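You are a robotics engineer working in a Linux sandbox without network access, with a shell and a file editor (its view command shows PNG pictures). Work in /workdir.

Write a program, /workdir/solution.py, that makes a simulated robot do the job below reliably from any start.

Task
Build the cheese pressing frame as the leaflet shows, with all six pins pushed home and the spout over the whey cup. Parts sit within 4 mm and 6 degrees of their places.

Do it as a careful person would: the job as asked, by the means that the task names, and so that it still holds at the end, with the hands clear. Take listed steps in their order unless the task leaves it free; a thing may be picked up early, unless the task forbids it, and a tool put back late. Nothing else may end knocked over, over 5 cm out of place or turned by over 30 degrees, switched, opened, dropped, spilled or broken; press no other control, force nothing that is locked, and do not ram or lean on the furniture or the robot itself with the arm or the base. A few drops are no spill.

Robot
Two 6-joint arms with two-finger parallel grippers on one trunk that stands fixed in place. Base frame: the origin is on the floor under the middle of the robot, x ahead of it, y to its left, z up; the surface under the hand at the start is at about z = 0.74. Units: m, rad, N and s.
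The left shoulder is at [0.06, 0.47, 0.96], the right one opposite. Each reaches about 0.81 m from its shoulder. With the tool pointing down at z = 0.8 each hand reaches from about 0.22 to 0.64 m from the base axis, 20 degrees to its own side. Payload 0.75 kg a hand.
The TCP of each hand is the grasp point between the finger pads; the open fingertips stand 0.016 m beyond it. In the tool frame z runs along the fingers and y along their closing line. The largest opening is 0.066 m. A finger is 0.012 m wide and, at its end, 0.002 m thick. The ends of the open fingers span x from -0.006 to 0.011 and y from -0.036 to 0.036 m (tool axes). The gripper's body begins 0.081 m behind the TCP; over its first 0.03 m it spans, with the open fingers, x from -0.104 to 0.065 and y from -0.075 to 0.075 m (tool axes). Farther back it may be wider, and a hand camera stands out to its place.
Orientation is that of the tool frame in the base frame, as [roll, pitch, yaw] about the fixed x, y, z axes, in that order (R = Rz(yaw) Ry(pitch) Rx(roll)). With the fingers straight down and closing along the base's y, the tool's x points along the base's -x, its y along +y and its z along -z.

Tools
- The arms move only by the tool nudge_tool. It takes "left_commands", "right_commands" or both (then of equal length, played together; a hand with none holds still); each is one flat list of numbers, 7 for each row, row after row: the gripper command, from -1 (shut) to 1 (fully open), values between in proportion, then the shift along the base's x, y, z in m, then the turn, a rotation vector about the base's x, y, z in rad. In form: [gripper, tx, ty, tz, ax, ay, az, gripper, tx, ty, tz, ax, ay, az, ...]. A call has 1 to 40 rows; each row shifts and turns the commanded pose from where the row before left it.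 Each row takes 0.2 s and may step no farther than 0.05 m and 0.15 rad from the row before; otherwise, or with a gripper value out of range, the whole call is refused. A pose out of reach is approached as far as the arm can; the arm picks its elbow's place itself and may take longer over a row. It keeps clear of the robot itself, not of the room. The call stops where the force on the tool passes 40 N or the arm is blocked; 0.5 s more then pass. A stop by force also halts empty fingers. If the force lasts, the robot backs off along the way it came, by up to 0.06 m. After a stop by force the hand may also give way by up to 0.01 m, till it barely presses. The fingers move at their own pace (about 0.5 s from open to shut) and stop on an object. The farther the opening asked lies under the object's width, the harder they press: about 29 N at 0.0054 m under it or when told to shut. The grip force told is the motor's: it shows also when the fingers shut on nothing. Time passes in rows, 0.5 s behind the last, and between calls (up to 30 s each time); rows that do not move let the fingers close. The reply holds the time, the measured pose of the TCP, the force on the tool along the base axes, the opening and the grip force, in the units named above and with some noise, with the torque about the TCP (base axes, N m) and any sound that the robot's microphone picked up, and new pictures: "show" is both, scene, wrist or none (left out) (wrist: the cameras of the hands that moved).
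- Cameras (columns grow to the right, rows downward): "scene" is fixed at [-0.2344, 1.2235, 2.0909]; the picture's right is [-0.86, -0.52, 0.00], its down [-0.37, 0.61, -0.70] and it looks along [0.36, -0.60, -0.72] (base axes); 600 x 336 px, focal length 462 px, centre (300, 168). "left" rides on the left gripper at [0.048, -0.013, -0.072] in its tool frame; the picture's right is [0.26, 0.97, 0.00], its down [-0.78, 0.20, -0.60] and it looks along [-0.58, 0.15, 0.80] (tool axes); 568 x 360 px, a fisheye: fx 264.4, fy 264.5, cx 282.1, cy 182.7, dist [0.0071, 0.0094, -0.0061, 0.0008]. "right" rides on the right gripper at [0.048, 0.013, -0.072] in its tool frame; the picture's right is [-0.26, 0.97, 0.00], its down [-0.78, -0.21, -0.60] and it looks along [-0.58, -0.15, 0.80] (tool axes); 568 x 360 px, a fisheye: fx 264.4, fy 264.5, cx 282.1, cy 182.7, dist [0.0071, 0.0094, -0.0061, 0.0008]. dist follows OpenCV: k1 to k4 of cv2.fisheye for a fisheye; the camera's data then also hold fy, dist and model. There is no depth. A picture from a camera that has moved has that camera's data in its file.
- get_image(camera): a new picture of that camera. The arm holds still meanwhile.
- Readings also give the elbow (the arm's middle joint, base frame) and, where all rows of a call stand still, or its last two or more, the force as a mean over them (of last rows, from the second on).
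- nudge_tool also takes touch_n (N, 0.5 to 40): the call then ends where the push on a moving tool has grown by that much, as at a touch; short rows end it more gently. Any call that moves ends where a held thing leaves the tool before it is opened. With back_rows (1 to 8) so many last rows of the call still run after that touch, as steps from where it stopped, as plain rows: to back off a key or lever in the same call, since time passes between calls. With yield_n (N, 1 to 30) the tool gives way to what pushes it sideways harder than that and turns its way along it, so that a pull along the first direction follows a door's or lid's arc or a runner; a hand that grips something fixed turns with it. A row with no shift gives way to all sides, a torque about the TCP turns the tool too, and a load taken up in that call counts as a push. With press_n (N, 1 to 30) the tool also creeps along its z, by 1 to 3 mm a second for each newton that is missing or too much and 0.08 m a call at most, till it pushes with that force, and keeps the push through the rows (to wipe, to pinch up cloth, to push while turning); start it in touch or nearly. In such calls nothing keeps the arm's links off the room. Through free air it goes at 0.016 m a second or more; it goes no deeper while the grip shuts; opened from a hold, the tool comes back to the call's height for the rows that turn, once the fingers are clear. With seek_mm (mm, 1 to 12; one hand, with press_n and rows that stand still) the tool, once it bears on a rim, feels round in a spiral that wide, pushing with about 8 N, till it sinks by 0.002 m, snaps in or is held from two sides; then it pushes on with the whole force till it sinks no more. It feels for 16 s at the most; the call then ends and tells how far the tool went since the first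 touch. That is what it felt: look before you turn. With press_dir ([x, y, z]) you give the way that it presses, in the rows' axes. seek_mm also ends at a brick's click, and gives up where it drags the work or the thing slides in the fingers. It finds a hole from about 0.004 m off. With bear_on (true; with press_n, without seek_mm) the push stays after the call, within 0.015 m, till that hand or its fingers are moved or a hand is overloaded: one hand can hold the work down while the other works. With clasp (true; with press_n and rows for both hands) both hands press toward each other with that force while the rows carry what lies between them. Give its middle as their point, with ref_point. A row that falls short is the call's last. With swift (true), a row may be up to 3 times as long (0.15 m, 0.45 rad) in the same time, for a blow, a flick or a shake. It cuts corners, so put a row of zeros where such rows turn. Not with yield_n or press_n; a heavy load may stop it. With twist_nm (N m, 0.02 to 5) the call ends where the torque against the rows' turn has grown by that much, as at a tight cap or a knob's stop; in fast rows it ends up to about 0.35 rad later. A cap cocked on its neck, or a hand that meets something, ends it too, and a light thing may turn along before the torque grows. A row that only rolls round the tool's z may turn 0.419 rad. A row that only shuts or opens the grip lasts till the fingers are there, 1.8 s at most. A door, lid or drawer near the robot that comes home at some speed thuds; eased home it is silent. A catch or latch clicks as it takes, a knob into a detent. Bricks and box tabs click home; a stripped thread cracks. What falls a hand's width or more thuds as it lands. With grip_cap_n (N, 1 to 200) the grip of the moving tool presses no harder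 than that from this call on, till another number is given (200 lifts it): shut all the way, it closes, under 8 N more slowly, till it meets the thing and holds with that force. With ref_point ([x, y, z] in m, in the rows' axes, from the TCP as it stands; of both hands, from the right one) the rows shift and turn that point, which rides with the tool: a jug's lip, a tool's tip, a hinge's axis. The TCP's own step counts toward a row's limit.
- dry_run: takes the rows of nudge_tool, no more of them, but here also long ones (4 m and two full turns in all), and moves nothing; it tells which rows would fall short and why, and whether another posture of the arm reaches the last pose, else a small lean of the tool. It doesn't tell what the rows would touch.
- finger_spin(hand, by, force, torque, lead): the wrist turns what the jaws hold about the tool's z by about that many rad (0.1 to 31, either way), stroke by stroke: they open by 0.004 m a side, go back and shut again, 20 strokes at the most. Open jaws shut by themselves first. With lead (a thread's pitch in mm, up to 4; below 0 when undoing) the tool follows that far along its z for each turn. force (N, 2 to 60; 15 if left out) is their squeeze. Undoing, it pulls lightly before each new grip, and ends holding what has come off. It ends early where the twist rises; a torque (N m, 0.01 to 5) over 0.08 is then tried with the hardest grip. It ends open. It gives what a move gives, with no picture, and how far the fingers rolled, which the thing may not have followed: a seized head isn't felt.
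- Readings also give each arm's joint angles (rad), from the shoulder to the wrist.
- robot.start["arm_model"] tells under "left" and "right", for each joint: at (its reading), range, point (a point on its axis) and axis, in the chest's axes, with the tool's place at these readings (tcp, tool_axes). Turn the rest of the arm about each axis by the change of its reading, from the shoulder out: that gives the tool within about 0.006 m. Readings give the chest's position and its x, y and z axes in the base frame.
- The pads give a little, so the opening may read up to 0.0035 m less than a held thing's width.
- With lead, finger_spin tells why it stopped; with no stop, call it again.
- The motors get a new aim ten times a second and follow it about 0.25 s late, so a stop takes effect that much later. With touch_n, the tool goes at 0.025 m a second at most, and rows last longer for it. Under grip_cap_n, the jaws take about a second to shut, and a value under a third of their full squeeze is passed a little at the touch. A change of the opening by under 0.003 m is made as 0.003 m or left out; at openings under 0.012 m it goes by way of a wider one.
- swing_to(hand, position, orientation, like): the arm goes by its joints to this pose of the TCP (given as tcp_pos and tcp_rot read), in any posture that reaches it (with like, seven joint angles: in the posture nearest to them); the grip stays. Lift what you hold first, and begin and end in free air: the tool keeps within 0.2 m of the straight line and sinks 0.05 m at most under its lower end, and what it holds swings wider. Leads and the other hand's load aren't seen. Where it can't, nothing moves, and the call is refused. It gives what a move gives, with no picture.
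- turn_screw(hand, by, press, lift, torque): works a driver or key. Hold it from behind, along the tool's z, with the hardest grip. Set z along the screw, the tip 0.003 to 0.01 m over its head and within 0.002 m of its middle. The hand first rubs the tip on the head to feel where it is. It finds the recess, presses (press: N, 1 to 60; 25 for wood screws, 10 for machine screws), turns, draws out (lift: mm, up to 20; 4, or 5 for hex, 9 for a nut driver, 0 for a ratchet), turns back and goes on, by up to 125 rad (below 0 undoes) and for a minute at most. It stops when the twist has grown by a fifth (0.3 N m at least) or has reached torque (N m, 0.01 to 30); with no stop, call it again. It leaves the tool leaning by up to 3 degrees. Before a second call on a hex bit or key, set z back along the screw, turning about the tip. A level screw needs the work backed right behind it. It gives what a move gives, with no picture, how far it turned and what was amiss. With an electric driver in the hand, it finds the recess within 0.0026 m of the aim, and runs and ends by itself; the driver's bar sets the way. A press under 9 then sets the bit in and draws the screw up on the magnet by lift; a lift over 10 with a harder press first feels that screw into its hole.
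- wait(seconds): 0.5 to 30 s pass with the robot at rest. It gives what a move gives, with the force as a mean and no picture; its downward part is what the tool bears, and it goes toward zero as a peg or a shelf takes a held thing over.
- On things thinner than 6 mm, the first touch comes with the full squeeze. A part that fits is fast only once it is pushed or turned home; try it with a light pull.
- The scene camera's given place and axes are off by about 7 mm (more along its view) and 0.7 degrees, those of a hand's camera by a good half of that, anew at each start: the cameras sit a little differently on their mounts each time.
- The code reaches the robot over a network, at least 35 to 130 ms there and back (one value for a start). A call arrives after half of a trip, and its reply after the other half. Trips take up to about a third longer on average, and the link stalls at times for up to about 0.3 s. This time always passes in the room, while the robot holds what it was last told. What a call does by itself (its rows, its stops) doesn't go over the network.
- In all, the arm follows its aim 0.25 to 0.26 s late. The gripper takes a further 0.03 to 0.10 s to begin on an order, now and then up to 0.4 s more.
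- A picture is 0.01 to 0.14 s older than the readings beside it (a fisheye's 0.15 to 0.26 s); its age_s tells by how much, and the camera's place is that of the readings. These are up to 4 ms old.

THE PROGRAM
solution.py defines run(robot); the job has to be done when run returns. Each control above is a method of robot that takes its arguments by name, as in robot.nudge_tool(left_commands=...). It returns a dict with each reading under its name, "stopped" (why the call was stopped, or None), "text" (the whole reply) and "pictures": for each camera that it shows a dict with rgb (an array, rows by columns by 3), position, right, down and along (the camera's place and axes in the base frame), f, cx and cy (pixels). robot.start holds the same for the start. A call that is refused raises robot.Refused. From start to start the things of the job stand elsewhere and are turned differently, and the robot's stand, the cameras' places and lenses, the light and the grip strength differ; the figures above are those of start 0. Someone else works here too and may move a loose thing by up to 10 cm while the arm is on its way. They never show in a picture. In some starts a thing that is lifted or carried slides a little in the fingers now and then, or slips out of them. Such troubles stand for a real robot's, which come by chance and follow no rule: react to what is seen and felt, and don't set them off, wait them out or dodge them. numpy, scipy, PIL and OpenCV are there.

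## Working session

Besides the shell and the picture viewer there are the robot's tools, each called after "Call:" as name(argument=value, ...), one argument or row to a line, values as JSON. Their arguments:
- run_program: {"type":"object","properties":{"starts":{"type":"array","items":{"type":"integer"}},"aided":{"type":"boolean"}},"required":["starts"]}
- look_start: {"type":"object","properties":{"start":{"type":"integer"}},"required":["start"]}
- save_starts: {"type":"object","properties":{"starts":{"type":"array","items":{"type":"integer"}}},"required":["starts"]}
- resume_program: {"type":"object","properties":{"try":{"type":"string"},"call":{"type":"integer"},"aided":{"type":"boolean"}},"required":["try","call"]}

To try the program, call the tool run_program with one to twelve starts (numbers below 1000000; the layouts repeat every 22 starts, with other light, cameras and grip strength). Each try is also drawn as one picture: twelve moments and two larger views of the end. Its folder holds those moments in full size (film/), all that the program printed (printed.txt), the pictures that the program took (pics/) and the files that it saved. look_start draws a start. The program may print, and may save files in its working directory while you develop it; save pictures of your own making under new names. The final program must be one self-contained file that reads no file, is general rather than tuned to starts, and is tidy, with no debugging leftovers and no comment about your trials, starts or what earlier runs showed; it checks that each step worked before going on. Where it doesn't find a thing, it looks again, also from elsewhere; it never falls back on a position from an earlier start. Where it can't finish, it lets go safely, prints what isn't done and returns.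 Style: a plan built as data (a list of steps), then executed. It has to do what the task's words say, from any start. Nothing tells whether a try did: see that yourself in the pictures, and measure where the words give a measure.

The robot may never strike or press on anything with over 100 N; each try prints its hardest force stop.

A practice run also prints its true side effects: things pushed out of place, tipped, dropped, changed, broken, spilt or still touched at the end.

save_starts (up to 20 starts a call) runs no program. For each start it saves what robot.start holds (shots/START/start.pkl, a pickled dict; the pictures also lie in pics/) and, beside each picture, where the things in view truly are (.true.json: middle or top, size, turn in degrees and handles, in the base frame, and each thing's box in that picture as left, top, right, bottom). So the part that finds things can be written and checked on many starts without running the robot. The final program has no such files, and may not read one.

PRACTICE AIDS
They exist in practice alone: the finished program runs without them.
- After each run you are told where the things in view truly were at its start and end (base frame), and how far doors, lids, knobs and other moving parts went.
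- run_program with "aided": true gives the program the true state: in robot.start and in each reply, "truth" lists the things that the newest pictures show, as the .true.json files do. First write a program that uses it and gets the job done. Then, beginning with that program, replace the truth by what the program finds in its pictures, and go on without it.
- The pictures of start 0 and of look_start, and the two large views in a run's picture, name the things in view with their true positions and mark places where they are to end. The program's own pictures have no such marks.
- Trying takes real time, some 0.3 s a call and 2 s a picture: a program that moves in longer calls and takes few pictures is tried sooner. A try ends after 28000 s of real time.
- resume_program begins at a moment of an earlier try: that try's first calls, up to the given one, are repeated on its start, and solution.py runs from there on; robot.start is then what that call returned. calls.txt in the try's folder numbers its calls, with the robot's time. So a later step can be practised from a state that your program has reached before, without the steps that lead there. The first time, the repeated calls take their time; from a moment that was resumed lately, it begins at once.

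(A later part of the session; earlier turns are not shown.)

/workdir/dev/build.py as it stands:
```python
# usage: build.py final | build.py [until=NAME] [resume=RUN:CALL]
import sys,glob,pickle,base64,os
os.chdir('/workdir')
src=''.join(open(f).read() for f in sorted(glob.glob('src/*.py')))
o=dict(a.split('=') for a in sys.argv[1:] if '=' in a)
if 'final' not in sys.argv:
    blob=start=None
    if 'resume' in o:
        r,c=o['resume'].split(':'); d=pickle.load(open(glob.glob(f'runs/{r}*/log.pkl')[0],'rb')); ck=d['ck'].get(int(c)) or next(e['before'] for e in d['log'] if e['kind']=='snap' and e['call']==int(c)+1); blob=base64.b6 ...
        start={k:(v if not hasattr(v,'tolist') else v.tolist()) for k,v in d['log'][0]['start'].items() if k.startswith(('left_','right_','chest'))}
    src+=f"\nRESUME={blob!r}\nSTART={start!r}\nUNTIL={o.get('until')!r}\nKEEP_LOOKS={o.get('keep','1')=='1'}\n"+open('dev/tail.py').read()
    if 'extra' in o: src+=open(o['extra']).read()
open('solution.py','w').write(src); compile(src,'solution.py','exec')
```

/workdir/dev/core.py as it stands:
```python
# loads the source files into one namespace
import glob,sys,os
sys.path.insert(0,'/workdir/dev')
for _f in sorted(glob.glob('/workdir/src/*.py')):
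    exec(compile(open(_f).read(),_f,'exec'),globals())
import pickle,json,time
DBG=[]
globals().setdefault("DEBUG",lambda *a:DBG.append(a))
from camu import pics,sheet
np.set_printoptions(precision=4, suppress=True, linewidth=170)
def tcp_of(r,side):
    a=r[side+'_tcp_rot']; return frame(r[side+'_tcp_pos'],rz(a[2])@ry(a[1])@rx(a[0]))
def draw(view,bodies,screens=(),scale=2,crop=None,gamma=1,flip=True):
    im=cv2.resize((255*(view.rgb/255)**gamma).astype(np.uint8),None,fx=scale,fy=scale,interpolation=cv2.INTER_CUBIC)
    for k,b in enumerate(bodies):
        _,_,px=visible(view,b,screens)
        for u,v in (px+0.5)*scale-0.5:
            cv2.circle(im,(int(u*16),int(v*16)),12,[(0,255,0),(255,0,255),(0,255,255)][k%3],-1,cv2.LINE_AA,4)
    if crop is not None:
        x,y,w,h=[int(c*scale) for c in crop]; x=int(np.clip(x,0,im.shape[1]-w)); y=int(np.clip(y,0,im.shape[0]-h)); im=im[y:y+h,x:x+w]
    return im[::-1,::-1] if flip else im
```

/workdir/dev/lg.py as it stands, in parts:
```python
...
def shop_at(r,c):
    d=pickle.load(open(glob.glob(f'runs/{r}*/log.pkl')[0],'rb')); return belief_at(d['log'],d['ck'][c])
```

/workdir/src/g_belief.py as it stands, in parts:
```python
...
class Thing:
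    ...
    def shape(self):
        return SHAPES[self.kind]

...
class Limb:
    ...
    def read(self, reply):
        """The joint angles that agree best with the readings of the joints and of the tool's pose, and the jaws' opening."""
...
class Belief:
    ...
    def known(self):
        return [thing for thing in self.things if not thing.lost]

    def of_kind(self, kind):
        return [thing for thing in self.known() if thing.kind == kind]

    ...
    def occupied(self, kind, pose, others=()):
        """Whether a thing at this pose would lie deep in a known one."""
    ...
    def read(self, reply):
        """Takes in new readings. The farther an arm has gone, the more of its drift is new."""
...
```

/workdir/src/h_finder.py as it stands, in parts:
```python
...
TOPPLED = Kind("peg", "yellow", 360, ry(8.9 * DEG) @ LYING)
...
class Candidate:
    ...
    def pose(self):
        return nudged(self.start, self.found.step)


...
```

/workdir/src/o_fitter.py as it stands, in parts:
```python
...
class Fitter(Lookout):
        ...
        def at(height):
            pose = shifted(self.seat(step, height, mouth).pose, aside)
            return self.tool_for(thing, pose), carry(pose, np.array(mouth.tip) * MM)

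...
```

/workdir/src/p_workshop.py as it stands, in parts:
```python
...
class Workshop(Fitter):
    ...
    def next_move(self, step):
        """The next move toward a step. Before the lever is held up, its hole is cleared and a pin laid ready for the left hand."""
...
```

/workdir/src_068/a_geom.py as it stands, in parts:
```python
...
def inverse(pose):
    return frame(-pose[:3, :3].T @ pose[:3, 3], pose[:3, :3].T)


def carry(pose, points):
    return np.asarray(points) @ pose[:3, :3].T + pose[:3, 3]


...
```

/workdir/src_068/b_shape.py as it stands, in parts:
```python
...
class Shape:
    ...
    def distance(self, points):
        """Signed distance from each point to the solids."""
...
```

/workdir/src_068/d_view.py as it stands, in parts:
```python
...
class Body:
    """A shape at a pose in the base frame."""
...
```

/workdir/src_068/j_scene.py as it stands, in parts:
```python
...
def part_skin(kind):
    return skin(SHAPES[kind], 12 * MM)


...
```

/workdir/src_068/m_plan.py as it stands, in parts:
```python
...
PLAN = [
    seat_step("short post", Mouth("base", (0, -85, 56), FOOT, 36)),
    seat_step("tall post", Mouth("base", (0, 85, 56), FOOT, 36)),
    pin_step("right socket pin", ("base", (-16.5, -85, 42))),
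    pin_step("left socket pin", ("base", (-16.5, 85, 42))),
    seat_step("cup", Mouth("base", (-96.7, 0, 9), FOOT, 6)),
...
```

Call:
resume_program(
  try="068_start49",
  call=39,
)

```text
start 49: the program ran to its end; ended at 270 s after 79 calls; force stops 0; side effects: none; picture: runs/072_start49/film.png
truly, at the start (base frame, m): tall post middle [0.629, 0.537, 0.753], turned 102.0 degrees; short post middle [0.546, 0.56, 0.753], turned 106.0 degrees; spouted dish middle [0.552, -0.023, 0.754], turned -25.0 degrees; baby cheese mould middle [0.62, -0.249, 0.77], turned 156.0 degrees; blue follower middle [0.423, 0.012, 0.755], turned -84.0 degrees; guide bar middle [0.424, 0.436, 0.749], turned -84.0 degrees; forked plunger middle [0.372, 0.623, 0.75], turned -91.0 degrees; press lever middle [0.511, 0.214, 0.751], turned -86.0 degrees; weight peg middle [0.238, -0.195, 0.78], turned -122.0 degrees; knobbed pin middle [0.265, 0.123, 0.748], turned 52.0 degrees; knobbed pin middle [0.409, -0.264, 0.748], turned -124.0 degrees; knobbed pin middle [0.316, -0.311, 0.748], turned -45.0 degrees; knobbed pin middle [0.357, 0.108, 0.748], turned -176.0 degrees; knobbed pin middle [0.502, -0.263, 0.748], turned -162.0 degrees; knobbed pin middle [0.384, -0.087, 0.748], turned -130.0 degrees; large iron weight middle [0.424, -0.072, 0.748], turned -85.0 degrees
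truly, at the end (base frame, m): tall post middle [0.629, 0.537, 0.753], turned 102.0 degrees; short post middle [0.546, 0.56, 0.753], turned 106.0 degrees; spouted dish middle [0.552, -0.023, 0.754], turned -25.0 degrees; baby cheese mould middle [0.689, -0.228, 0.77], turned 156.0 degrees; blue follower middle [0.423, 0.012, 0.755], turned -84.0 degrees; guide bar middle [0.424, 0.436, 0.749], turned -84.0 degrees; forked plunger middle [0.372, 0.623, 0.75], turned -91.0 degrees; press lever middle [0.511, 0.214, 0.751], turned -86.0 degrees; weight peg middle [0.596, -0.292, 0.752], turned 71.0 degrees; knobbed pin middle [0.265, 0.123, 0.748], turned 52.0 degrees; knobbed pin middle [0.405, -0.27, 0.748], turned -125.0 degrees; knobbed pin middle [0.316, -0.311, 0.748], turned -45.0 degrees; knobbed pin middle [0.357, 0.108, 0.748], turned -176.0 degrees; knobbed pin middle [0.449, -0.293, 0.748], turned -151.0 degrees; knobbed pin middle [0.384, -0.087, 0.748], turned -130.0 degrees; large iron weight middle [0.424, -0.072, 0.748], turned -85.0 degrees
0 0 peg False [ 542.4 -168.4  758. ] [-57.6 -80.2 -15.7]
move peg 2.0 right c0.6+1.4 w10 gap30 z[  0  87 -50] x[ 0 50 87] at[  0 -12  55]
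 relay instead move peg 4.1 via [ 55. -14.  74.] right c0.6+1.9 w10 gap30 z[  0  87 -50] x[  0 -50 -87] at[ 0 -9 61]
0 1 peg False [ 551.5 -140.1  740.6] [ -0.4   0.2 100. ]
1 0 peg False [ 555.3 -278.1  758.4] [ 93.4 -31.7 -16.2]
move peg 2.8 right c0.8+2.0 w10 gap30 z[  0 100   0] x[  0   0 100] at[  0 -10  49]
 relay instead NO MOVE None
olution.py", line 3243, in work
    if not carried: self.take(peg, move.pick); self.draw(peg, Berth(b.pose(peg))); self.watch(peg)
                    ~~~~~~~~~^^^^^^^^^^^^^^^^
  File "solution.py", line 3151, in g
    try: r = f(self, *a, **k)
             ~^^^^^^^^^^^^^^^
  File "solution.py", line 2533, in take
    belief, hand, grip = self.belief, self.use(pick.side), pick.grip
                                               ^^^^^^^^^
AttributeError: 'NoneType' object has no attribute 'side'

calls 118 pics 21 real 136 s, in calls 123 s;
```

```bash
cd /workdir && cat > dev/tp1.py <<'EOF'
from lg import *
import re
rng=np.random.default_rng(1)
for run in ('068_start69','068_start51','067_start57','067_start111','067_start66'):
    c=int(re.findall(r' peg@(\d+)',open(f'runs/{run}/printed.txt').read())[0]); shop=shop_at(run,c); b=shop.belief; peg=b.of_kind('peg')[0]; p0=peg.pose[:3,3].copy()
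    step=next(s for s in PLAN if s.name=='peg'); out=[]
    for k in range(10):
        for _ in range(100):
            peg.lost=True; pose=TOPPLED.at(*(p0[:2]+rng.normal(0,0.04,2)),rng.uniform(-np.pi,np.pi))
            if not b.occupied('peg',pose) and pose[0,3]>0.2 and all(Body(t.shape,t.pose).shape.distance(carry(inverse(t.pose)@pose,part_skin('peg'))).min()>0 for t in b.known()): break
        peg.lost=False; peg.pose=pose; m=shop.next_move(step)
        out.append('NO' if not m.pick else f"{m.cost:.1f}{'r' if m.spot else ''}{m.pick.side[0].upper()}")
    print(run,np.round(p0,2),out,flush=True)
EOF
cd dev && timeout 500 python tp1.py
```

```text
068_start69 [ 0.4 -0.4  0.7] ['1.5R', '1.6R', '2.1R', '1.3R', '4.0R', '1.6R', '4.3R', '2.0R', '2.3R', '2.1R']
068_start51 [ 0.5 -0.2  0.7] ['1.6R', '2.0R', '1.4R', '1.4R', '1.6R', '2.0R', '1.4R', '1.4R', '2.0R', '2.5R']
067_start57 [ 0.4 -0.3  0.7] ['NO', '1.9R', '1.7R', '1.4R', '3.2R', '1.3R', '1.3R', '2.0R', '1.3R', 'NO']
067_start111 [ 0.4 -0.4  0.7] ['1.6R', '2.1R', '1.7R', '1.4R', '1.9R', '1.4R', '2.2R', '2.8R', '2.6R', '1.3R']
067_start66 [ 0.4 -0.4  0.7] ['1.7R', '1.4R', 'NO', '4.3R', '3.0R', '1.6R', '1.7R', '2.0R', '2.1R', '1.8R']
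```

```bash
cd /workdir && cat src/a_geom.py | sed -n 1,24p; sed -n 55,130p src/a_geom.py; cat src/c_hand.py src/f_arm.py; sed -n 108,163p src/e_parts.py; awk 'length>140 {print FILENAME":"FNR": "length}' src/*.py
```

```text
"""Builds the cheese pressing frame with two arms, guided by the hand cameras.

The parts are known as shapes (edges and solids). Their edges are fitted to the pictures, which tells
where a part lies, where the hand truly is, and how a part sits in the fingers. The job is a list of
steps; for each one a planner picks an arm and a grip, and passes the part over the table to the other
arm where one grip cannot do both the picking and the fitting.
"""
import collections
import contextlib
import functools
import itertools
from dataclasses import dataclass, field, replace

import cv2
import numpy as np
from scipy.sparse.csgraph import dijkstra
from scipy.spatial import ConvexHull, cKDTree

MM = 1e-3
DEG = np.pi / 180
EX, EY, EZ = np.eye(3)
SIDES = ("left", "right")
TABLE = 0.74



rx, ry, rz = (functools.partial(turns, axis) for axis in range(3))


def frame(position=(0, 0, 0), rotation=np.eye(3)):
    pose = np.eye(4)
    pose[:3, :3], pose[:3, 3] = rotation, position
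    return pose


def inverse(pose):
    return frame(-pose[:3, :3].T @ pose[:3, 3], pose[:3, :3].T)


def carry(pose, points):
    return np.asarray(points) @ pose[:3, :3].T + pose[:3, 3]


def shifted(pose, by):
    return frame(pose[:3, 3] + by, pose[:3, :3])


def backed(tool, by):
    return shifted(tool, -by * tool[:3, 2])


def nudged(pose, step):
    """The pose shifted by step[:3] and turned by step[3:] about its own origin, in the outer axes."""
    return frame(pose[:3, 3] + step[:3], turn(step[3:]) @ pose[:3, :3])


def step_to(start, goal):
    """The step that nudged() needs to get from one pose to another."""
    return np.concatenate([goal[:3, 3] - start[:3, 3], turn_of(goal[:3, :3] @ start[:3, :3].T)])


def spread(shift, angle, axes=np.eye(3)):
    """Covariance of a step, from standard deviations along and about the given axes (columns)."""
    cov = np.zeros((6, 6))
    cov[:3, :3] = axes @ np.diag(np.broadcast_to(shift, 3) ** 2) @ axes.T
    cov[3:, 3:] = axes @ np.diag(np.broadcast_to(angle, 3) ** 2) @ axes.T
    return cov


def leverage(origin, point):
    """Turns a step about the origin into the same motion told as a step about the point."""
    matrix = np.eye(6)
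    matrix[:3, 3:] = np.cross(np.eye(3), point - origin).T
    return matrix


def both(rotation):
    """A rotation that acts on the shift and on the turn of a step."""
    return np.kron(np.eye(2), rotation)


def across(axis):
    """Two unit vectors at right angles to an axis and to each other."""
    first = unit(np.cross(axis, EX if abs(axis[0]) < 0.9 else EY))
    return first, np.cross(axis, first)


def other_side(side):
    return SIDES[1 - SIDES.index(side)]


def heading(vector):
    return np.arctan2(vector[1], vector[0])


def wrap(angle):
    return (angle + np.pi) % (2 * np.pi) - np.pi


DOWN = np.diag([-1.0, 1.0, -1.0])


# ---------------------------------------------------------------- the hand

@functools.lru_cache(maxsize=64)
def _finger_shape(half_gap):
    shape = Shape(1.5)
    for sign in (1, -1):
        def at(x, y, z):
            return x, sign * (half_gap + y), z

        shape.line(at(-1.6, 0, 16), at(-18.3, 4.55, -31))
        shape.line(at(-1.6, 0, 16), at(8.1, 0, 16))
        shape.line(at(8.1, 2.5, 16), at(17.8, 22.3, -31))
        tip = [at(x, y, 16) for x in (-1.6, 8.1) for y in (0, 2.5)]
        neck = [at(x, y, -42) for x in (-22.2, 20.3) for y in (5.6, 26.9)]
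        back = [at(x, y, z) for x, z in ((-29, -50), (-29, -58), (-21, -81), (21, -81)) for y in (6, 28)]
        shape.hull(tip + neck)
        shape.hull(neck + back)
        shape.tube(at(16, 5.8, -52.5), at(16, 29, -52.5), 12.5, ends=(False, False), sides=False)
    return shape


def finger_shape(gap):
    """Both fingers in the tool's frame."""
    return _finger_shape(round(gap / MM * 5) / 10)


def palm_shape():
    """The gripper's body, its camera and its bracket in the tool's frame."""
    shape = Shape()
    shape.solid(24, 75, -105, -78)
    shape.solid(14, 32, -95, -66, x=53)
    shape.solid(45, 30, -150, -95, x=20)
    shape.hull([(x, y, z) for x, z in ((-40, -95), (-113, -100), (-127, -120), (-110, -148), (-40, -148)) for y in (-27, 27)])
    shape.solid(35, 31, -232, -105, x=-5)
    return shape


PALM = palm_shape()


# ---------------------------------------------------------------- the arms

class Chain:
    """Kinematics of one arm."""

    LOW = np.array([-1.9, -1.2, 0.44, -2.9, 0.13, -2.93])
    HIGH = np.array([1.9, 1.212, 2.85, 2.9, 2.12, 2.93])
    EASE = np.array([0.3, 0.16, 0.49, 0.4, 0.54, 0.25])
    UPPER, FORE, HAND = np.array([0.0595, 0, 0.3]), 0.3, 0.1998
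    CRANK = np.arctan2(UPPER[0], UPPER[2])

    def __init__(self, side, chest):
        self.sign = 1 if side == "right" else -1
        self.shoulder = np.array([0.06, -0.47 * self.sign, 0]) + chest

    def links(self, joints):
        """Tool poses, elbows and wrists for rows of joint angles."""
        q = np.atleast_2d(joints)
        upper = rz(self.sign * q[:, 0]) @ ry(q[:, 1])
        fore = upper @ ry(q[:, 2])
        elbow = self.shoulder + upper @ self.UPPER
        wrist = elbow + fore[:, :, 2] * self.FORE
        poses = np.tile(np.eye(4), (len(q), 1, 1))
        poses[:, :3, :3] = fore @ rz(self.sign * q[:, 3]) @ ry(q[:, 4]) @ rz(self.sign * q[:, 5])
        poses[:, :3, 3] = wrist + poses[:, :3, 2] * self.HAND
        return poses, elbow, wrist

    def pose(self, joints):
        return self.links(joints)[0][0]

    def jacobian(self, joints):
        poses = self.links(joints + np.vstack([np.zeros(6), 1e-6 * np.eye(6)]))[0]
        return np.array([step_to(poses[0], pose) for pose in poses[1:]]).T / 1e-6

    def solve(self, poses):
        """Joint angles for tool poses, with the elbow up and the wrist bent forward. Out of reach, the arm is straight."""
        poses = np.reshape(poses, (-1, 4, 4))
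        wrist = poses[:, :3, 3] - poses[:, :3, 2] * self.HAND - self.shoulder
        span, upper = np.linalg.norm(wrist, axis=1), np.linalg.norm(self.UPPER)
        bend = np.arccos(np.clip((span ** 2 - upper ** 2 - self.FORE ** 2) / (2 * upper * self.FORE), -1, 1))
        swing = np.arctan2(wrist[:, 1], wrist[:, 0])
        lean = (np.arctan2(np.hypot(wrist[:, 0], wrist[:, 1]), wrist[:, 2])
                - np.arctan2(self.FORE * np.sin(bend), upper + self.FORE * np.cos(bend)))
        m = (rz(swing) @ ry(lean + bend)).transpose(0, 2, 1) @ poses[:, :3, :3]
        return np.column_stack([self.sign * swing, lean - self.CRANK, bend + self.CRANK,
                                self.sign * np.arctan2(m[:, 1, 2], m[:, 0, 2]), np.arccos(np.clip(m[:, 2, 2], -1, 1)),
                                self.sign * np.arctan2(m[:, 2, 1], -m[:, 2, 0])])

    def strain(self, joints, margin=0.0):
        """A cost that grows toward the joints' limits, a straight elbow and a straight wrist; infinite beyond them."""
        room = np.minimum(joints - self.LOW, self.HIGH - joints) + margin * self.EASE / self.EASE[1]
        return np.where((room > 0).all(-1), (np.clip(1 - room / self.EASE, 0, 1) ** 2).sum(-1), np.inf)

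    def near(self, pose, joints):
        """The joint angles for a pose that is close to that of the given ones."""
        scale = np.array([1, 1, 1, 0.15, 0.15, 0.15])
        for _ in range(4):
            jacobian, miss = self.jacobian(joints) * scale[:, None], step_to(self.pose(joints), pose) * scale
            joints = joints + np.linalg.solve(jacobian.T @ jacobian + 1e-4 * np.eye(6), jacobian.T @ miss)
        return joints

def round_shape(spacing, *discs):
    """Stacked discs (bottom, top, radius, bore); a negative bore marks a filling, of which only the top shows."""
    shape = Shape(spacing)
    for z0, z1, radius, bore in discs:
        shape.disc(z0, z1, radius, max(bore, 0), ends=(bore >= 0, True), sides=bore >= 0)
    return shape


def rack_shape():
    shape = Shape(3)
    shape.box(34.8, 148, 0, 4)
    shape.disc(4, 24, 12, 6, y=-131.2, ends=(False, True))
    for y in 134.2 - 43.3 * np.arange(6):
        for x, half_y, top in ((22.2, 7, 27), (-7, 7, 27), (-26, 3, 16)):
            shape.solid(2.5, half_y, 4, top, x, y)
    return shape


def leaflet_shape():
    shape = Shape(6)
    corners = [(0, 210, 3), (0, -210, 3), (148, -210, 260), (148, 210, 260)]
    for k in range(4):
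        shape.line(corners[k - 1], corners[k])
    shape.hull([(x + 1, y, z) for x, y, z in corners] + [(185, 210, 0), (185, -210, 0)])
    return shape


def robot_shape():
    """What an arm keeps clear of, seen from its shoulder: its pillar, and the beam that carries both arms."""
    shape = Shape(50)
    shape.disc(-220, 40, 95)
    shape.box(102, 125, -300, -50)
    shape.box(128, 1000, -300, -117)
    return shape


def block_shape(half_x, half_y, top, x, y):
    shape = Shape(20)
    shape.box(half_x, half_y, 0, top, x=x, y=y)
    return shape


SHAPES = {
    "neighbour": block_shape(200, 150, 280, 200, -150), "steadying hand": block_shape(90, 140, 220, 0, -160),
    "robot": robot_shape(), "leaflet": leaflet_shape(), "base": base_shape(), "pin rest": rack_shape(),
    "tall post": post_shape(True), "short post": post_shape(False), "guide bar": bar_shape(),
    "plunger": plunger_shape(), "lever": lever_shape(), "pin": pin_shape(), "dish": dish_shape(),
    "cup": round_shape(2, (0, 31.2, 21.7, 18.3), (0, 3, 18.3, -1)),
    "mould": round_shape(3, (0, 59.9, 38.1, 34.3), (0, 41.9, 34.3, -1)),
    "follower": round_shape(2, (0, 7.2, 33.4, 0), (7.2, 30, 15.7, 0)),
    "peg": round_shape(1.5, (0, 15.2, 5.1, 0), (15.2, 19, 14.8, 0), (19, 80.5, 5.2, 0)),
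    "large weight": round_shape(2, (0, 16, 27, 6.2)), "middling weight": round_shape(2, (0, 16, 22, 6.2)),
    "small weight": round_shape(2, (0, 16, 17, 6.2)),
}
FIXED = ("base", "pin rest")
src/h_finder.py:306: 154
src/i_grips.py:75: 143
src/j_scene.py:134: 143
src/j_scene.py:138: 154
src/k_planner.py:100: 143
src/k_planner.py:155: 141
src/m_plan.py:63: 143
src/n_lookout.py:123: 143
src/o_fitter.py:276: 146
src/o_fitter.py:347: 143
src/p_workshop.py:160: 145
```

```bash
cd /workdir && python dev/build.py final && python - <<'EOF'
import ast,re,collections
src=open('solution.py').read(); tree=ast.parse(src)
names=collections.Counter(re.findall(r'[A-Za-z_][A-Za-z_0-9]*',src))
for n in ast.walk(tree):
    if isinstance(n,(ast.FunctionDef,ast.ClassDef)) and names[n.name]<2: print('unused def',n.name)
    if isinstance(n,ast.Assign):
        for t in n.targets:
            for m in ast.walk(t):
                k=m.id if isinstance(m,ast.Name) else m.attr if isinstance(m,ast.Attribute) else None
                if k and names[k]<2: print('unused',k,n.lineno)
for f in ast.walk(tree):
    if isinstance(f,ast.FunctionDef):
        st={m.id for m in ast.walk(f) if isinstance(m,ast.Name) and isinstance(m.ctx,ast.Store)}|{a.arg for a in f.args.args}
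        ld={m.id for m in ast.walk(f) if isinstance(m,ast.Name) and isinstance(m.ctx,ast.Load)}
        if st-ld-{'_','self'}: print('local',f.name,st-ld-{'_','self'})
print(len(src.splitlines()), [w for w in ('DEBUG','open(','pickle','truth') if w in src])
EOF
python -m pyflakes solution.py 2>&1 | head
```

```text
unused def on_level
3093 []
python3.13: No module named pyflakes
```

```bash
cd /workdir && for x in h_finder.py:306 i_grips.py:75 j_scene.py:134 j_scene.py:138 k_planner.py:100 k_planner.py:155 m_plan.py:63 n_lookout.py:123 o_fitter.py:276 o_fitter.py:347 p_workshop.py:160; do sed -n ${x#*:}p src/${x%:*}; done; grep -ln on_level dev/*.py
```

```text
                merit = found.agreement - 1.5 * max(0.62 - found.weakest, 0) - max(0.45 - fill, 0) - 0.25 * max(spill - 0.4, 0) * (kind.name not in FIXED)
        yield from grips_at(radius * outward + z * EZ, outward, -EZ, 3.7, below, either_way({43: 0.7, 50: 1.0, 57: 1.4}), abs(skew) / 12, skew)
            shifts = rng.uniform(0, wide, (24, 1)) * EZ + rng.uniform(0, wide, (24, 1)) ** 2 / wide * inward + rng.normal(0, wide / 8, (24, 3))
            costs = np.linalg.norm(shifts, axis=1) + 0.03 * chain.strain(drawn) + toll(drawn) + 10 * (self.FAR - np.minimum(*self.room(drawn, gap, load)))
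    sunk = 6 * MM if scene.belief.held(scene.side) and not (taking or berth.mates) else 0.8 * MM    # a part may be let go just above the table
    return [grip for grip in usable_grips("lever") if abs(grip.tool[2, 1]) < 0.01 and carry(grip.tool, hand_skin()[0])[:, 1].max() < -5 * MM]
RAISED, LEVEL = (seat_step("lever", Mouth("plunger", (0, 0, 118.8), (0, 0, 10.8), depth), Mouth("tall post", (0, 0, 194.6), (0, 85, 10.8), 14))
            belief.hints = [hint for hint in belief.hints if belief.missing(hint.kind.name) and not belief.occupied(hint.kind.name, hint.pose)]
            thing.pose = thing.pose @ max(GRIPS[thing.kind][1], key=lambda turned: np.sum((self.belief.pose(thing) @ turned * seat.pose)[:3, :3]))
        """The side, the direction and the leeway (degrees) of the view that best shows whether a part is in its seat, after so many others."""
                thing.pose = thing.pose @ max(GRIPS[thing.kind][1], key=lambda turned: np.trace((thing.pose @ turned @ thing.grip.tool)[:3, :3]))
```

```bash
cd /workdir && wc -l src/*.py && awk 'length>140 {print FILENAME":"FNR": "length}' src/*.py
```

```text
   130 src/a_geom.py
   160 src/b_shape.py
    40 src/c_hand.py
   236 src/d_view.py
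   163 src/e_parts.py
    62 src/f_arm.py
   267 src/g_belief.py
   328 src/h_finder.py
   116 src/i_grips.py
   175 src/j_scene.py
   304 src/k_planner.py
   261 src/l_motion.py
    86 src/m_plan.py
   156 src/n_lookout.py
   384 src/o_fitter.py
   225 src/p_workshop.py
  3093 total
src/h_finder.py:306: 154
src/i_grips.py:75: 143
src/j_scene.py:134: 143
src/j_scene.py:138: 154
src/k_planner.py:100: 143
src/k_planner.py:155: 141
src/m_plan.py:63: 143
src/n_lookout.py:123: 143
src/o_fitter.py:276: 146
src/o_fitter.py:347: 143
src/p_workshop.py:160: 145
```

```bash
cd /workdir && cat src/p_workshop.py src/m_plan.py
```

```text
# ---------------------------------------------------------------- working through the plan

class Workshop(Fitter):
    """Chooses the next move toward the plan's first open step, and sorts out what goes wrong on the way."""

    TRIES = 24

    def open_steps(self):
        return [step for step in PLAN if step.name not in self.parts]

    def loose(self):
        return [thing for thing in self.belief.things if not (thing.lost or thing.kind in FIXED or thing in self.parts.values())]

    def neighbours(self, bodies, within):
        """The loose things near some bodies, the nearest first."""
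        gaps = {thing: min(body.shape.distance(carry(inverse(body.pose) @ thing.pose, part_skin(thing.kind))).min() for body in bodies)
                for thing in self.loose() if not thing.holder}
        return sorted((thing for thing in gaps if gaps[thing] < within), key=gaps.get)

    def berth_of(self, thing):
        """Where a loose thing is: in the open, or some way into a seat."""
        pose = self.belief.pose(thing)
        for step in self.open_steps():
            if step.kind == thing.kind and self.engaged(thing, step):
                return replace(self.seat(step), pose=pose, depth=step.mouths[0].depth * MM - self.height(thing, step))
        return Berth(pose)

    def fittings(self, planner, step):
        """The holds that can fit a step's part."""
        return {side: served for side, served in planner.fittings(self.seat(way_in(step))).items() if side == "left" or not step.helped}

    def plan(self, step, without=(), ghosts=()):
        """The best move that brings a part nearer to the step's seat."""
        things = [thing for thing in self.loose() if thing.kind == step.kind and thing not in without]
        things = [thing for thing in things if thing.holder] or [thing for thing in things if self.engaged(thing, step)] or things
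        planners = [Planner(self.belief, thing, without, ghosts, self.berth_of(thing)) for thing in things]
        if not planners:
            return NO_MOVE
        fittings = self.fittings(planners[0], step)
        move = min((planner.direct(fittings) for planner in planners), key=cost_of)
        if move.cost > RELAY_COST + 0.8 and not planners[0].berth.mates and any(fittings.values()):
            planner = min(planners, key=Planner.ease)
            move = min(move, planner.relay(fittings), key=cost_of)
            if move.pick is None:
                move = planner.pass_on(easiest(fittings).side)
        return move

    def clearing(self, thing, without=(), shunned=()):
        """A move that takes a loose thing away from the frame and from some other bodies."""
        centres = [self.parts["base"].pose[:3, 3]] + [carry(body.pose, body.shape.ball[0]) for body in shunned]

        def dislike(places):
            return sum(4 * np.clip(1 - np.linalg.norm((places - centre)[:, :2], axis=1) / 0.24, 0, 1) for centre in centres)

        planner = Planner(self.belief, thing, without, berth=self.berth_of(thing))
        fittings = self.fittings(planner, next(step for step in self.open_steps() if step.kind == thing.kind))
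        move = planner.relay(fittings, dislike) if any(fittings.values()) else NO_MOVE
        return move if move.pick else planner.relay(None, dislike)

    def unblocked(self, plan, bodies):
        """The move that a plan gives or, where that is poor, one that clears away a neighbour of these bodies first."""
        move = plan(())
        if move.cost < POOR or any(thing.holder for thing in self.loose()):
            return move
        near = self.neighbours(bodies, 0.07)[:5]
        for without in [(thing,) for thing in near] + [near] * (len(near) > 1):
            freed = plan(without).cost + len(without) - 1
            for blocker in without:
                if freed + RELAY_COST < move.cost:
                    clearing = self.clearing(blocker, shunned=bodies)
                    move = min(move, replace(clearing, cost=clearing.cost + freed), key=cost_of)
        return move

    def rescue(self, step):
        """A move that saves a loose thing from being shut in by the step's part, if one would be."""
        ghost = Body(SHAPES[step.kind], self.seat(step).pose)
        for thing in self.neighbours([Body(ghost.shape, frame([*ghost.pose[:2, 3], TABLE], ghost.pose[:3, :3]))], 0.13):
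            if thing.kind != step.kind:
                later = Planner(self.belief, thing, ghosts=[(side, ghost) for side in SIDES]).ease()
                if later > POOR - RELAY_COST and Planner(self.belief, thing).ease() < later - 1:
                    move = self.clearing(thing)
                    if move.pick:
                        return move
        return None

    def next_move(self, step):
        """The next move toward a step. Before the lever is held up, its hole is cleared and a pin laid ready for the left hand."""
        move, ghosts = None if any(map(self.belief.held, SIDES)) else self.rescue(step), []
        if move:
            return move
        if step.helped and not self.parts["lever"].holder:
            for thing in self.loose():
                if thing.kind == step.kind and not thing.holder and self.engaged(thing, step):
                    return self.clearing(thing)
            ghosts = [("left", Body(SHAPES["steadying hand"], self.seat(LEVEL).pose))]
        bodies = [Body(thing.shape, thing.pose) for thing in self.loose() if thing.kind == step.kind and not thing.holder]
        return self.unblocked(lambda without: self.plan(step, without, ghosts), bodies + [Body(SHAPES[step.kind], self.seat(step).pose)])

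    def take_stock(self, step):
        """Looks for what has been lost, all over the table if a step needs it, and makes sure of how fallen things lie."""
        for kind in sorted({thing.kind for thing in self.belief.things if thing.lost}):
            self.find(kind, False)
        if not any(map(self.belief.held, SIDES)) and all(thing.kind != step.kind for thing in self.loose()):
            self.find(step.kind)
        for thing in self.loose():
            if thing.fallen and thing.sightings < 3:
                self.gauge(thing)

    def advance(self, step):
        """Makes one move toward a step."""
        carried = next((thing for thing in self.loose() if thing.holder), None)
        if not carried:
            self.take_stock(step)
        move = self.next_move(step) if not carried or carried.kind == step.kind else NO_MOVE
        if carried and not move.pick:
            move = self.clearing(carried)
        lever = self.parts["lever"] if step.helped else None
        if not move.pick:
            if lever and lever.holder:
                self.lower(lever, TIPPED)
            elif carried and not self.berth_of(carried).mates:
                self.flatten(carried)
            raise Setback(f"there is no way to bring the {step.kind}")
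        if lever and not lever.holder and not move.spot:
            return self.hold_up(lever)
        thing, lying = move.thing, not move.thing.holder
        if lying:
            self.take(thing, move.pick)
            if self.drag(thing):
                return None
        berth = self.berth_of(thing)
        if (move.spot or not self.engaged(thing, step)) and (lying or berth.mates):
            self.draw(thing, berth)
        if lying:
            self.watch(thing)
        if move.spot:
            return self.put(thing, move.spot)
        self.fit(thing, way_in(step))
        self.release(thing, step)
        if lever:
            self.test_pivot(lever, step)

    def test_pivot(self, lever, step):
        """Lets go of the lever, which stays level only if the pin has gone through it. If it has not, the step is open again."""
        try:
            self.lower(lever, LEVEL)
        except Setback:
            del self.parts[step.name]
            if self.engaged(lever, TIPPED):
                self.parts["lever"] = lever
            raise

    def recover(self):
        """Takes stock of what the hands hold. What has shifted in the fingers will be set down and taken anew."""
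        for side, hand in self.hands.items():
            thing = self.belief.held(side)
            if thing:
                thing.pose = thing.pose @ max(GRIPS[thing.kind][1], key=lambda turned: np.trace((thing.pose @ turned @ thing.grip.tool)[:3, :3]))
                hand.jaws(0.0)
                if hand.limb.gap < 1 * MM:
                    self.belief.detach(thing, spread(0.05, 1.0))
                    thing.lost = thing.fallen = True
                    self.parts = {name: part for name, part in self.parts.items() if part is not thing}
                elif not self.holding(thing):
                    thing.grip = replace(thing.grip, width=hand.limb.gap + 1 * MM, makeshift=True)

    def work(self):
        """Carries out the open steps in their order."""
        tries = collections.Counter()
        while self.open_steps():
            step = self.open_steps()[0]
            tries[step.name] += 1
            if tries[step.name] > self.TRIES:
                raise Hopeless(f"the {step.name} could not be fitted")
            try:
                self.advance(step)
            except Setback as setback:
                print(f"{step.name}: {setback}")
                self.recover()

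    def recheck(self):
        """Goes over the pins twice more, since later work may shake one out. Only the lever's pivot cannot be fitted anew under load."""
        for pokes in ((1.5, 5), (1.8, 7), (2.8, 10)), ((2.4, 7), (3, 10)):
            for step in [step for step in PLAN[::-1] if step.kind == "pin"]:
                thing = self.parts[step.name]
                try:
                    self.finish(self.hands[self.nearer(thing.pose[:3, 3])], thing, step, 1 * MM, pokes)
                except Setback as setback:
                    print(f"{step.name}, when checked again: {setback}")
                    if self.flaw(thing, step) > 1 and not step.helped:
                        del self.parts[step.name]
            self.work()

    def prepare(self):
        self.survey()
        self.parts["base"] = self.belief.of_kind("base")[0]

    def withdraw(self):
        """Sets down what the hands still hold, and takes them clear of the work."""
        for side, hand in self.hands.items():
            thing = self.belief.held(side)
            with contextlib.suppress(Setback):
                spot = thing in self.loose() and Planner(self.belief, thing).relay().spot
                if spot:
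                    self.put(thing, spot)
            with contextlib.suppress(Setback):
                if self.belief.held(side):
                    hand.sink()
            with contextlib.suppress(Setback):
                if self.belief.held(side):
                    self.let_go(thing, np.zeros((6, 6)))
                hand.park()


def run(robot):
    shop = Workshop(robot)
    try:
        shop.prepare()
        shop.work()
        shop.recheck()
    except Hopeless as trouble:
        print(f"Stopped, since {trouble}. Not done: {', '.join(step.name for step in shop.open_steps())}.")
    shop.withdraw()


# ---------------------------------------------------------------- the leaflet's steps

@dataclass
class Mouth:
    """An opening of a mate and the point of the part that goes into it, each in its own frame, and how deep (all in mm)."""
    mate: str
    at: tuple
    tip: tuple
    depth: float


@dataclass
class Step:
    """Fits a kind of part, from then on known by its name, into one or two mouths (the outer one first).

    During a helped step the right hand holds the lever up.
    """
    name: str
    kind: str
    mouths: tuple
    way: tuple = (0, 0, 1)
    helped: bool = False


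def seat_step(kind, *mouths):
    return Step(kind, kind, mouths)


def pin_step(name, *holes, helped=False):
    """Each hole is given by its part and its place on that part's near face."""
    return Step(name, "pin", tuple(Mouth(mate, at, (40, 0, 0), 40 - at[0] + holes[0][1][0]) for mate, at in holes), (-1, 0, 0), helped)


FOOT = (0, 0, 0)
PLAN = [
    seat_step("short post", Mouth("base", (0, -85, 56), FOOT, 36)),
    seat_step("tall post", Mouth("base", (0, 85, 56), FOOT, 36)),
    pin_step("right socket pin", ("base", (-16.5, -85, 42))),
    pin_step("left socket pin", ("base", (-16.5, 85, 42))),
    seat_step("cup", Mouth("base", (-96.7, 0, 9), FOOT, 6)),
    seat_step("dish", Mouth("base", (0, 0, 26), FOOT, 6)),
    seat_step("mould", Mouth("dish", (0, 0, 8.2), FOOT, 4.2)),
    seat_step("follower", Mouth("mould", (0, 0, 59.9), FOOT, 18)),
    seat_step("guide bar", Mouth("tall post", (0, 0, 194.6), (0, 85, 0.2), 79.8), Mouth("short post", (0, 0, 154.8), (0, -85, 0.2), 40)),
    pin_step("right bar pin", ("short post", (-10.6, 0, 142.2))),
    pin_step("left bar pin", ("tall post", (-10.6, 0, 142.2))),
    seat_step("plunger", Mouth("guide bar", (0, 0, 17.6), FOOT, 56.3)),
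    seat_step("lever", Mouth("plunger", (0, -9.7, 118.8), (0, -9.7, 0), 25.5), Mouth("tall post", (0, -10.6, 194.6), (0, 74.4, 0), 10.5)),
    pin_step("pivot pin", ("tall post", (-10.6, 0, 180.6)), helped=True),
    pin_step("plunger pin", ("plunger", (-9.7, 0, 104)), ("lever", (-5.4, 0, 10.8))),
    seat_step("peg", Mouth("lever", (0, -150.2, 20.6), FOOT, 15.2)),
    seat_step("large weight", Mouth("peg", (0, 0, 80.5), FOOT, 61.5)),
    seat_step("middling weight", Mouth("peg", (0, 0, 80.5), FOOT, 45.5)),
    seat_step("small weight", Mouth("peg", (0, 0, 80.5), FOOT, 29.5)),
]

# Without a pin the lever lies tipped. It comes in steeper still, one fork after the other, and is pressed down, turning in the jaws.
# For its pin it is raised till it bears on the tall post alone.
TIPPED = next(step for step in PLAN if step.name == "lever")
STEEP = seat_step("lever", *(replace(mouth, depth=depth) for mouth, depth in zip(TIPPED.mouths, (37, 17.3))))
RAISED, LEVEL = (seat_step("lever", Mouth("plunger", (0, 0, 118.8), (0, 0, 10.8), depth), Mouth("tall post", (0, 0, 194.6), (0, 85, 10.8), 14))
                 for depth in (9.6, 14))


def way_in(step):
    return STEEP if step is TIPPED else step


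def seat_of(step, poses, mates=(), height=0.0, anchor=None):
    """The berth of a step's part, given the poses of the parts before it by name.

    With a height it is that far out of its seat, and with an anchor exactly in line with that mouth.
    """
    rotation = poses[step.mouths[0].mate if len(step.mouths) == 1 else "base"][:3, :3]
    way, ends = np.array(step.way, float), []
    for mouth in step.mouths:
        inside = mouth.depth * MM - height
        ends.append(carry(poses[mouth.mate], np.array(mouth.at) * MM - way * max(inside, 0)) + rotation @ way * max(-inside, 0))
    ends, tips = np.array(ends), np.array([mouth.tip for mouth in step.mouths]) * MM
    if (tips != tips[0]).any():
        rotation = turn(np.cross(unit(rotation @ (tips[1] - tips[0])), unit(ends[1] - ends[0]))) @ rotation
    origins = ends - tips @ rotation.T
    origin = origins[[anchor is None or mouth.tip == anchor.tip for mouth in step.mouths]].mean(0)
    return Berth(frame(origin, rotation), rotation @ way, step.mouths[0].depth * MM, mates)
```

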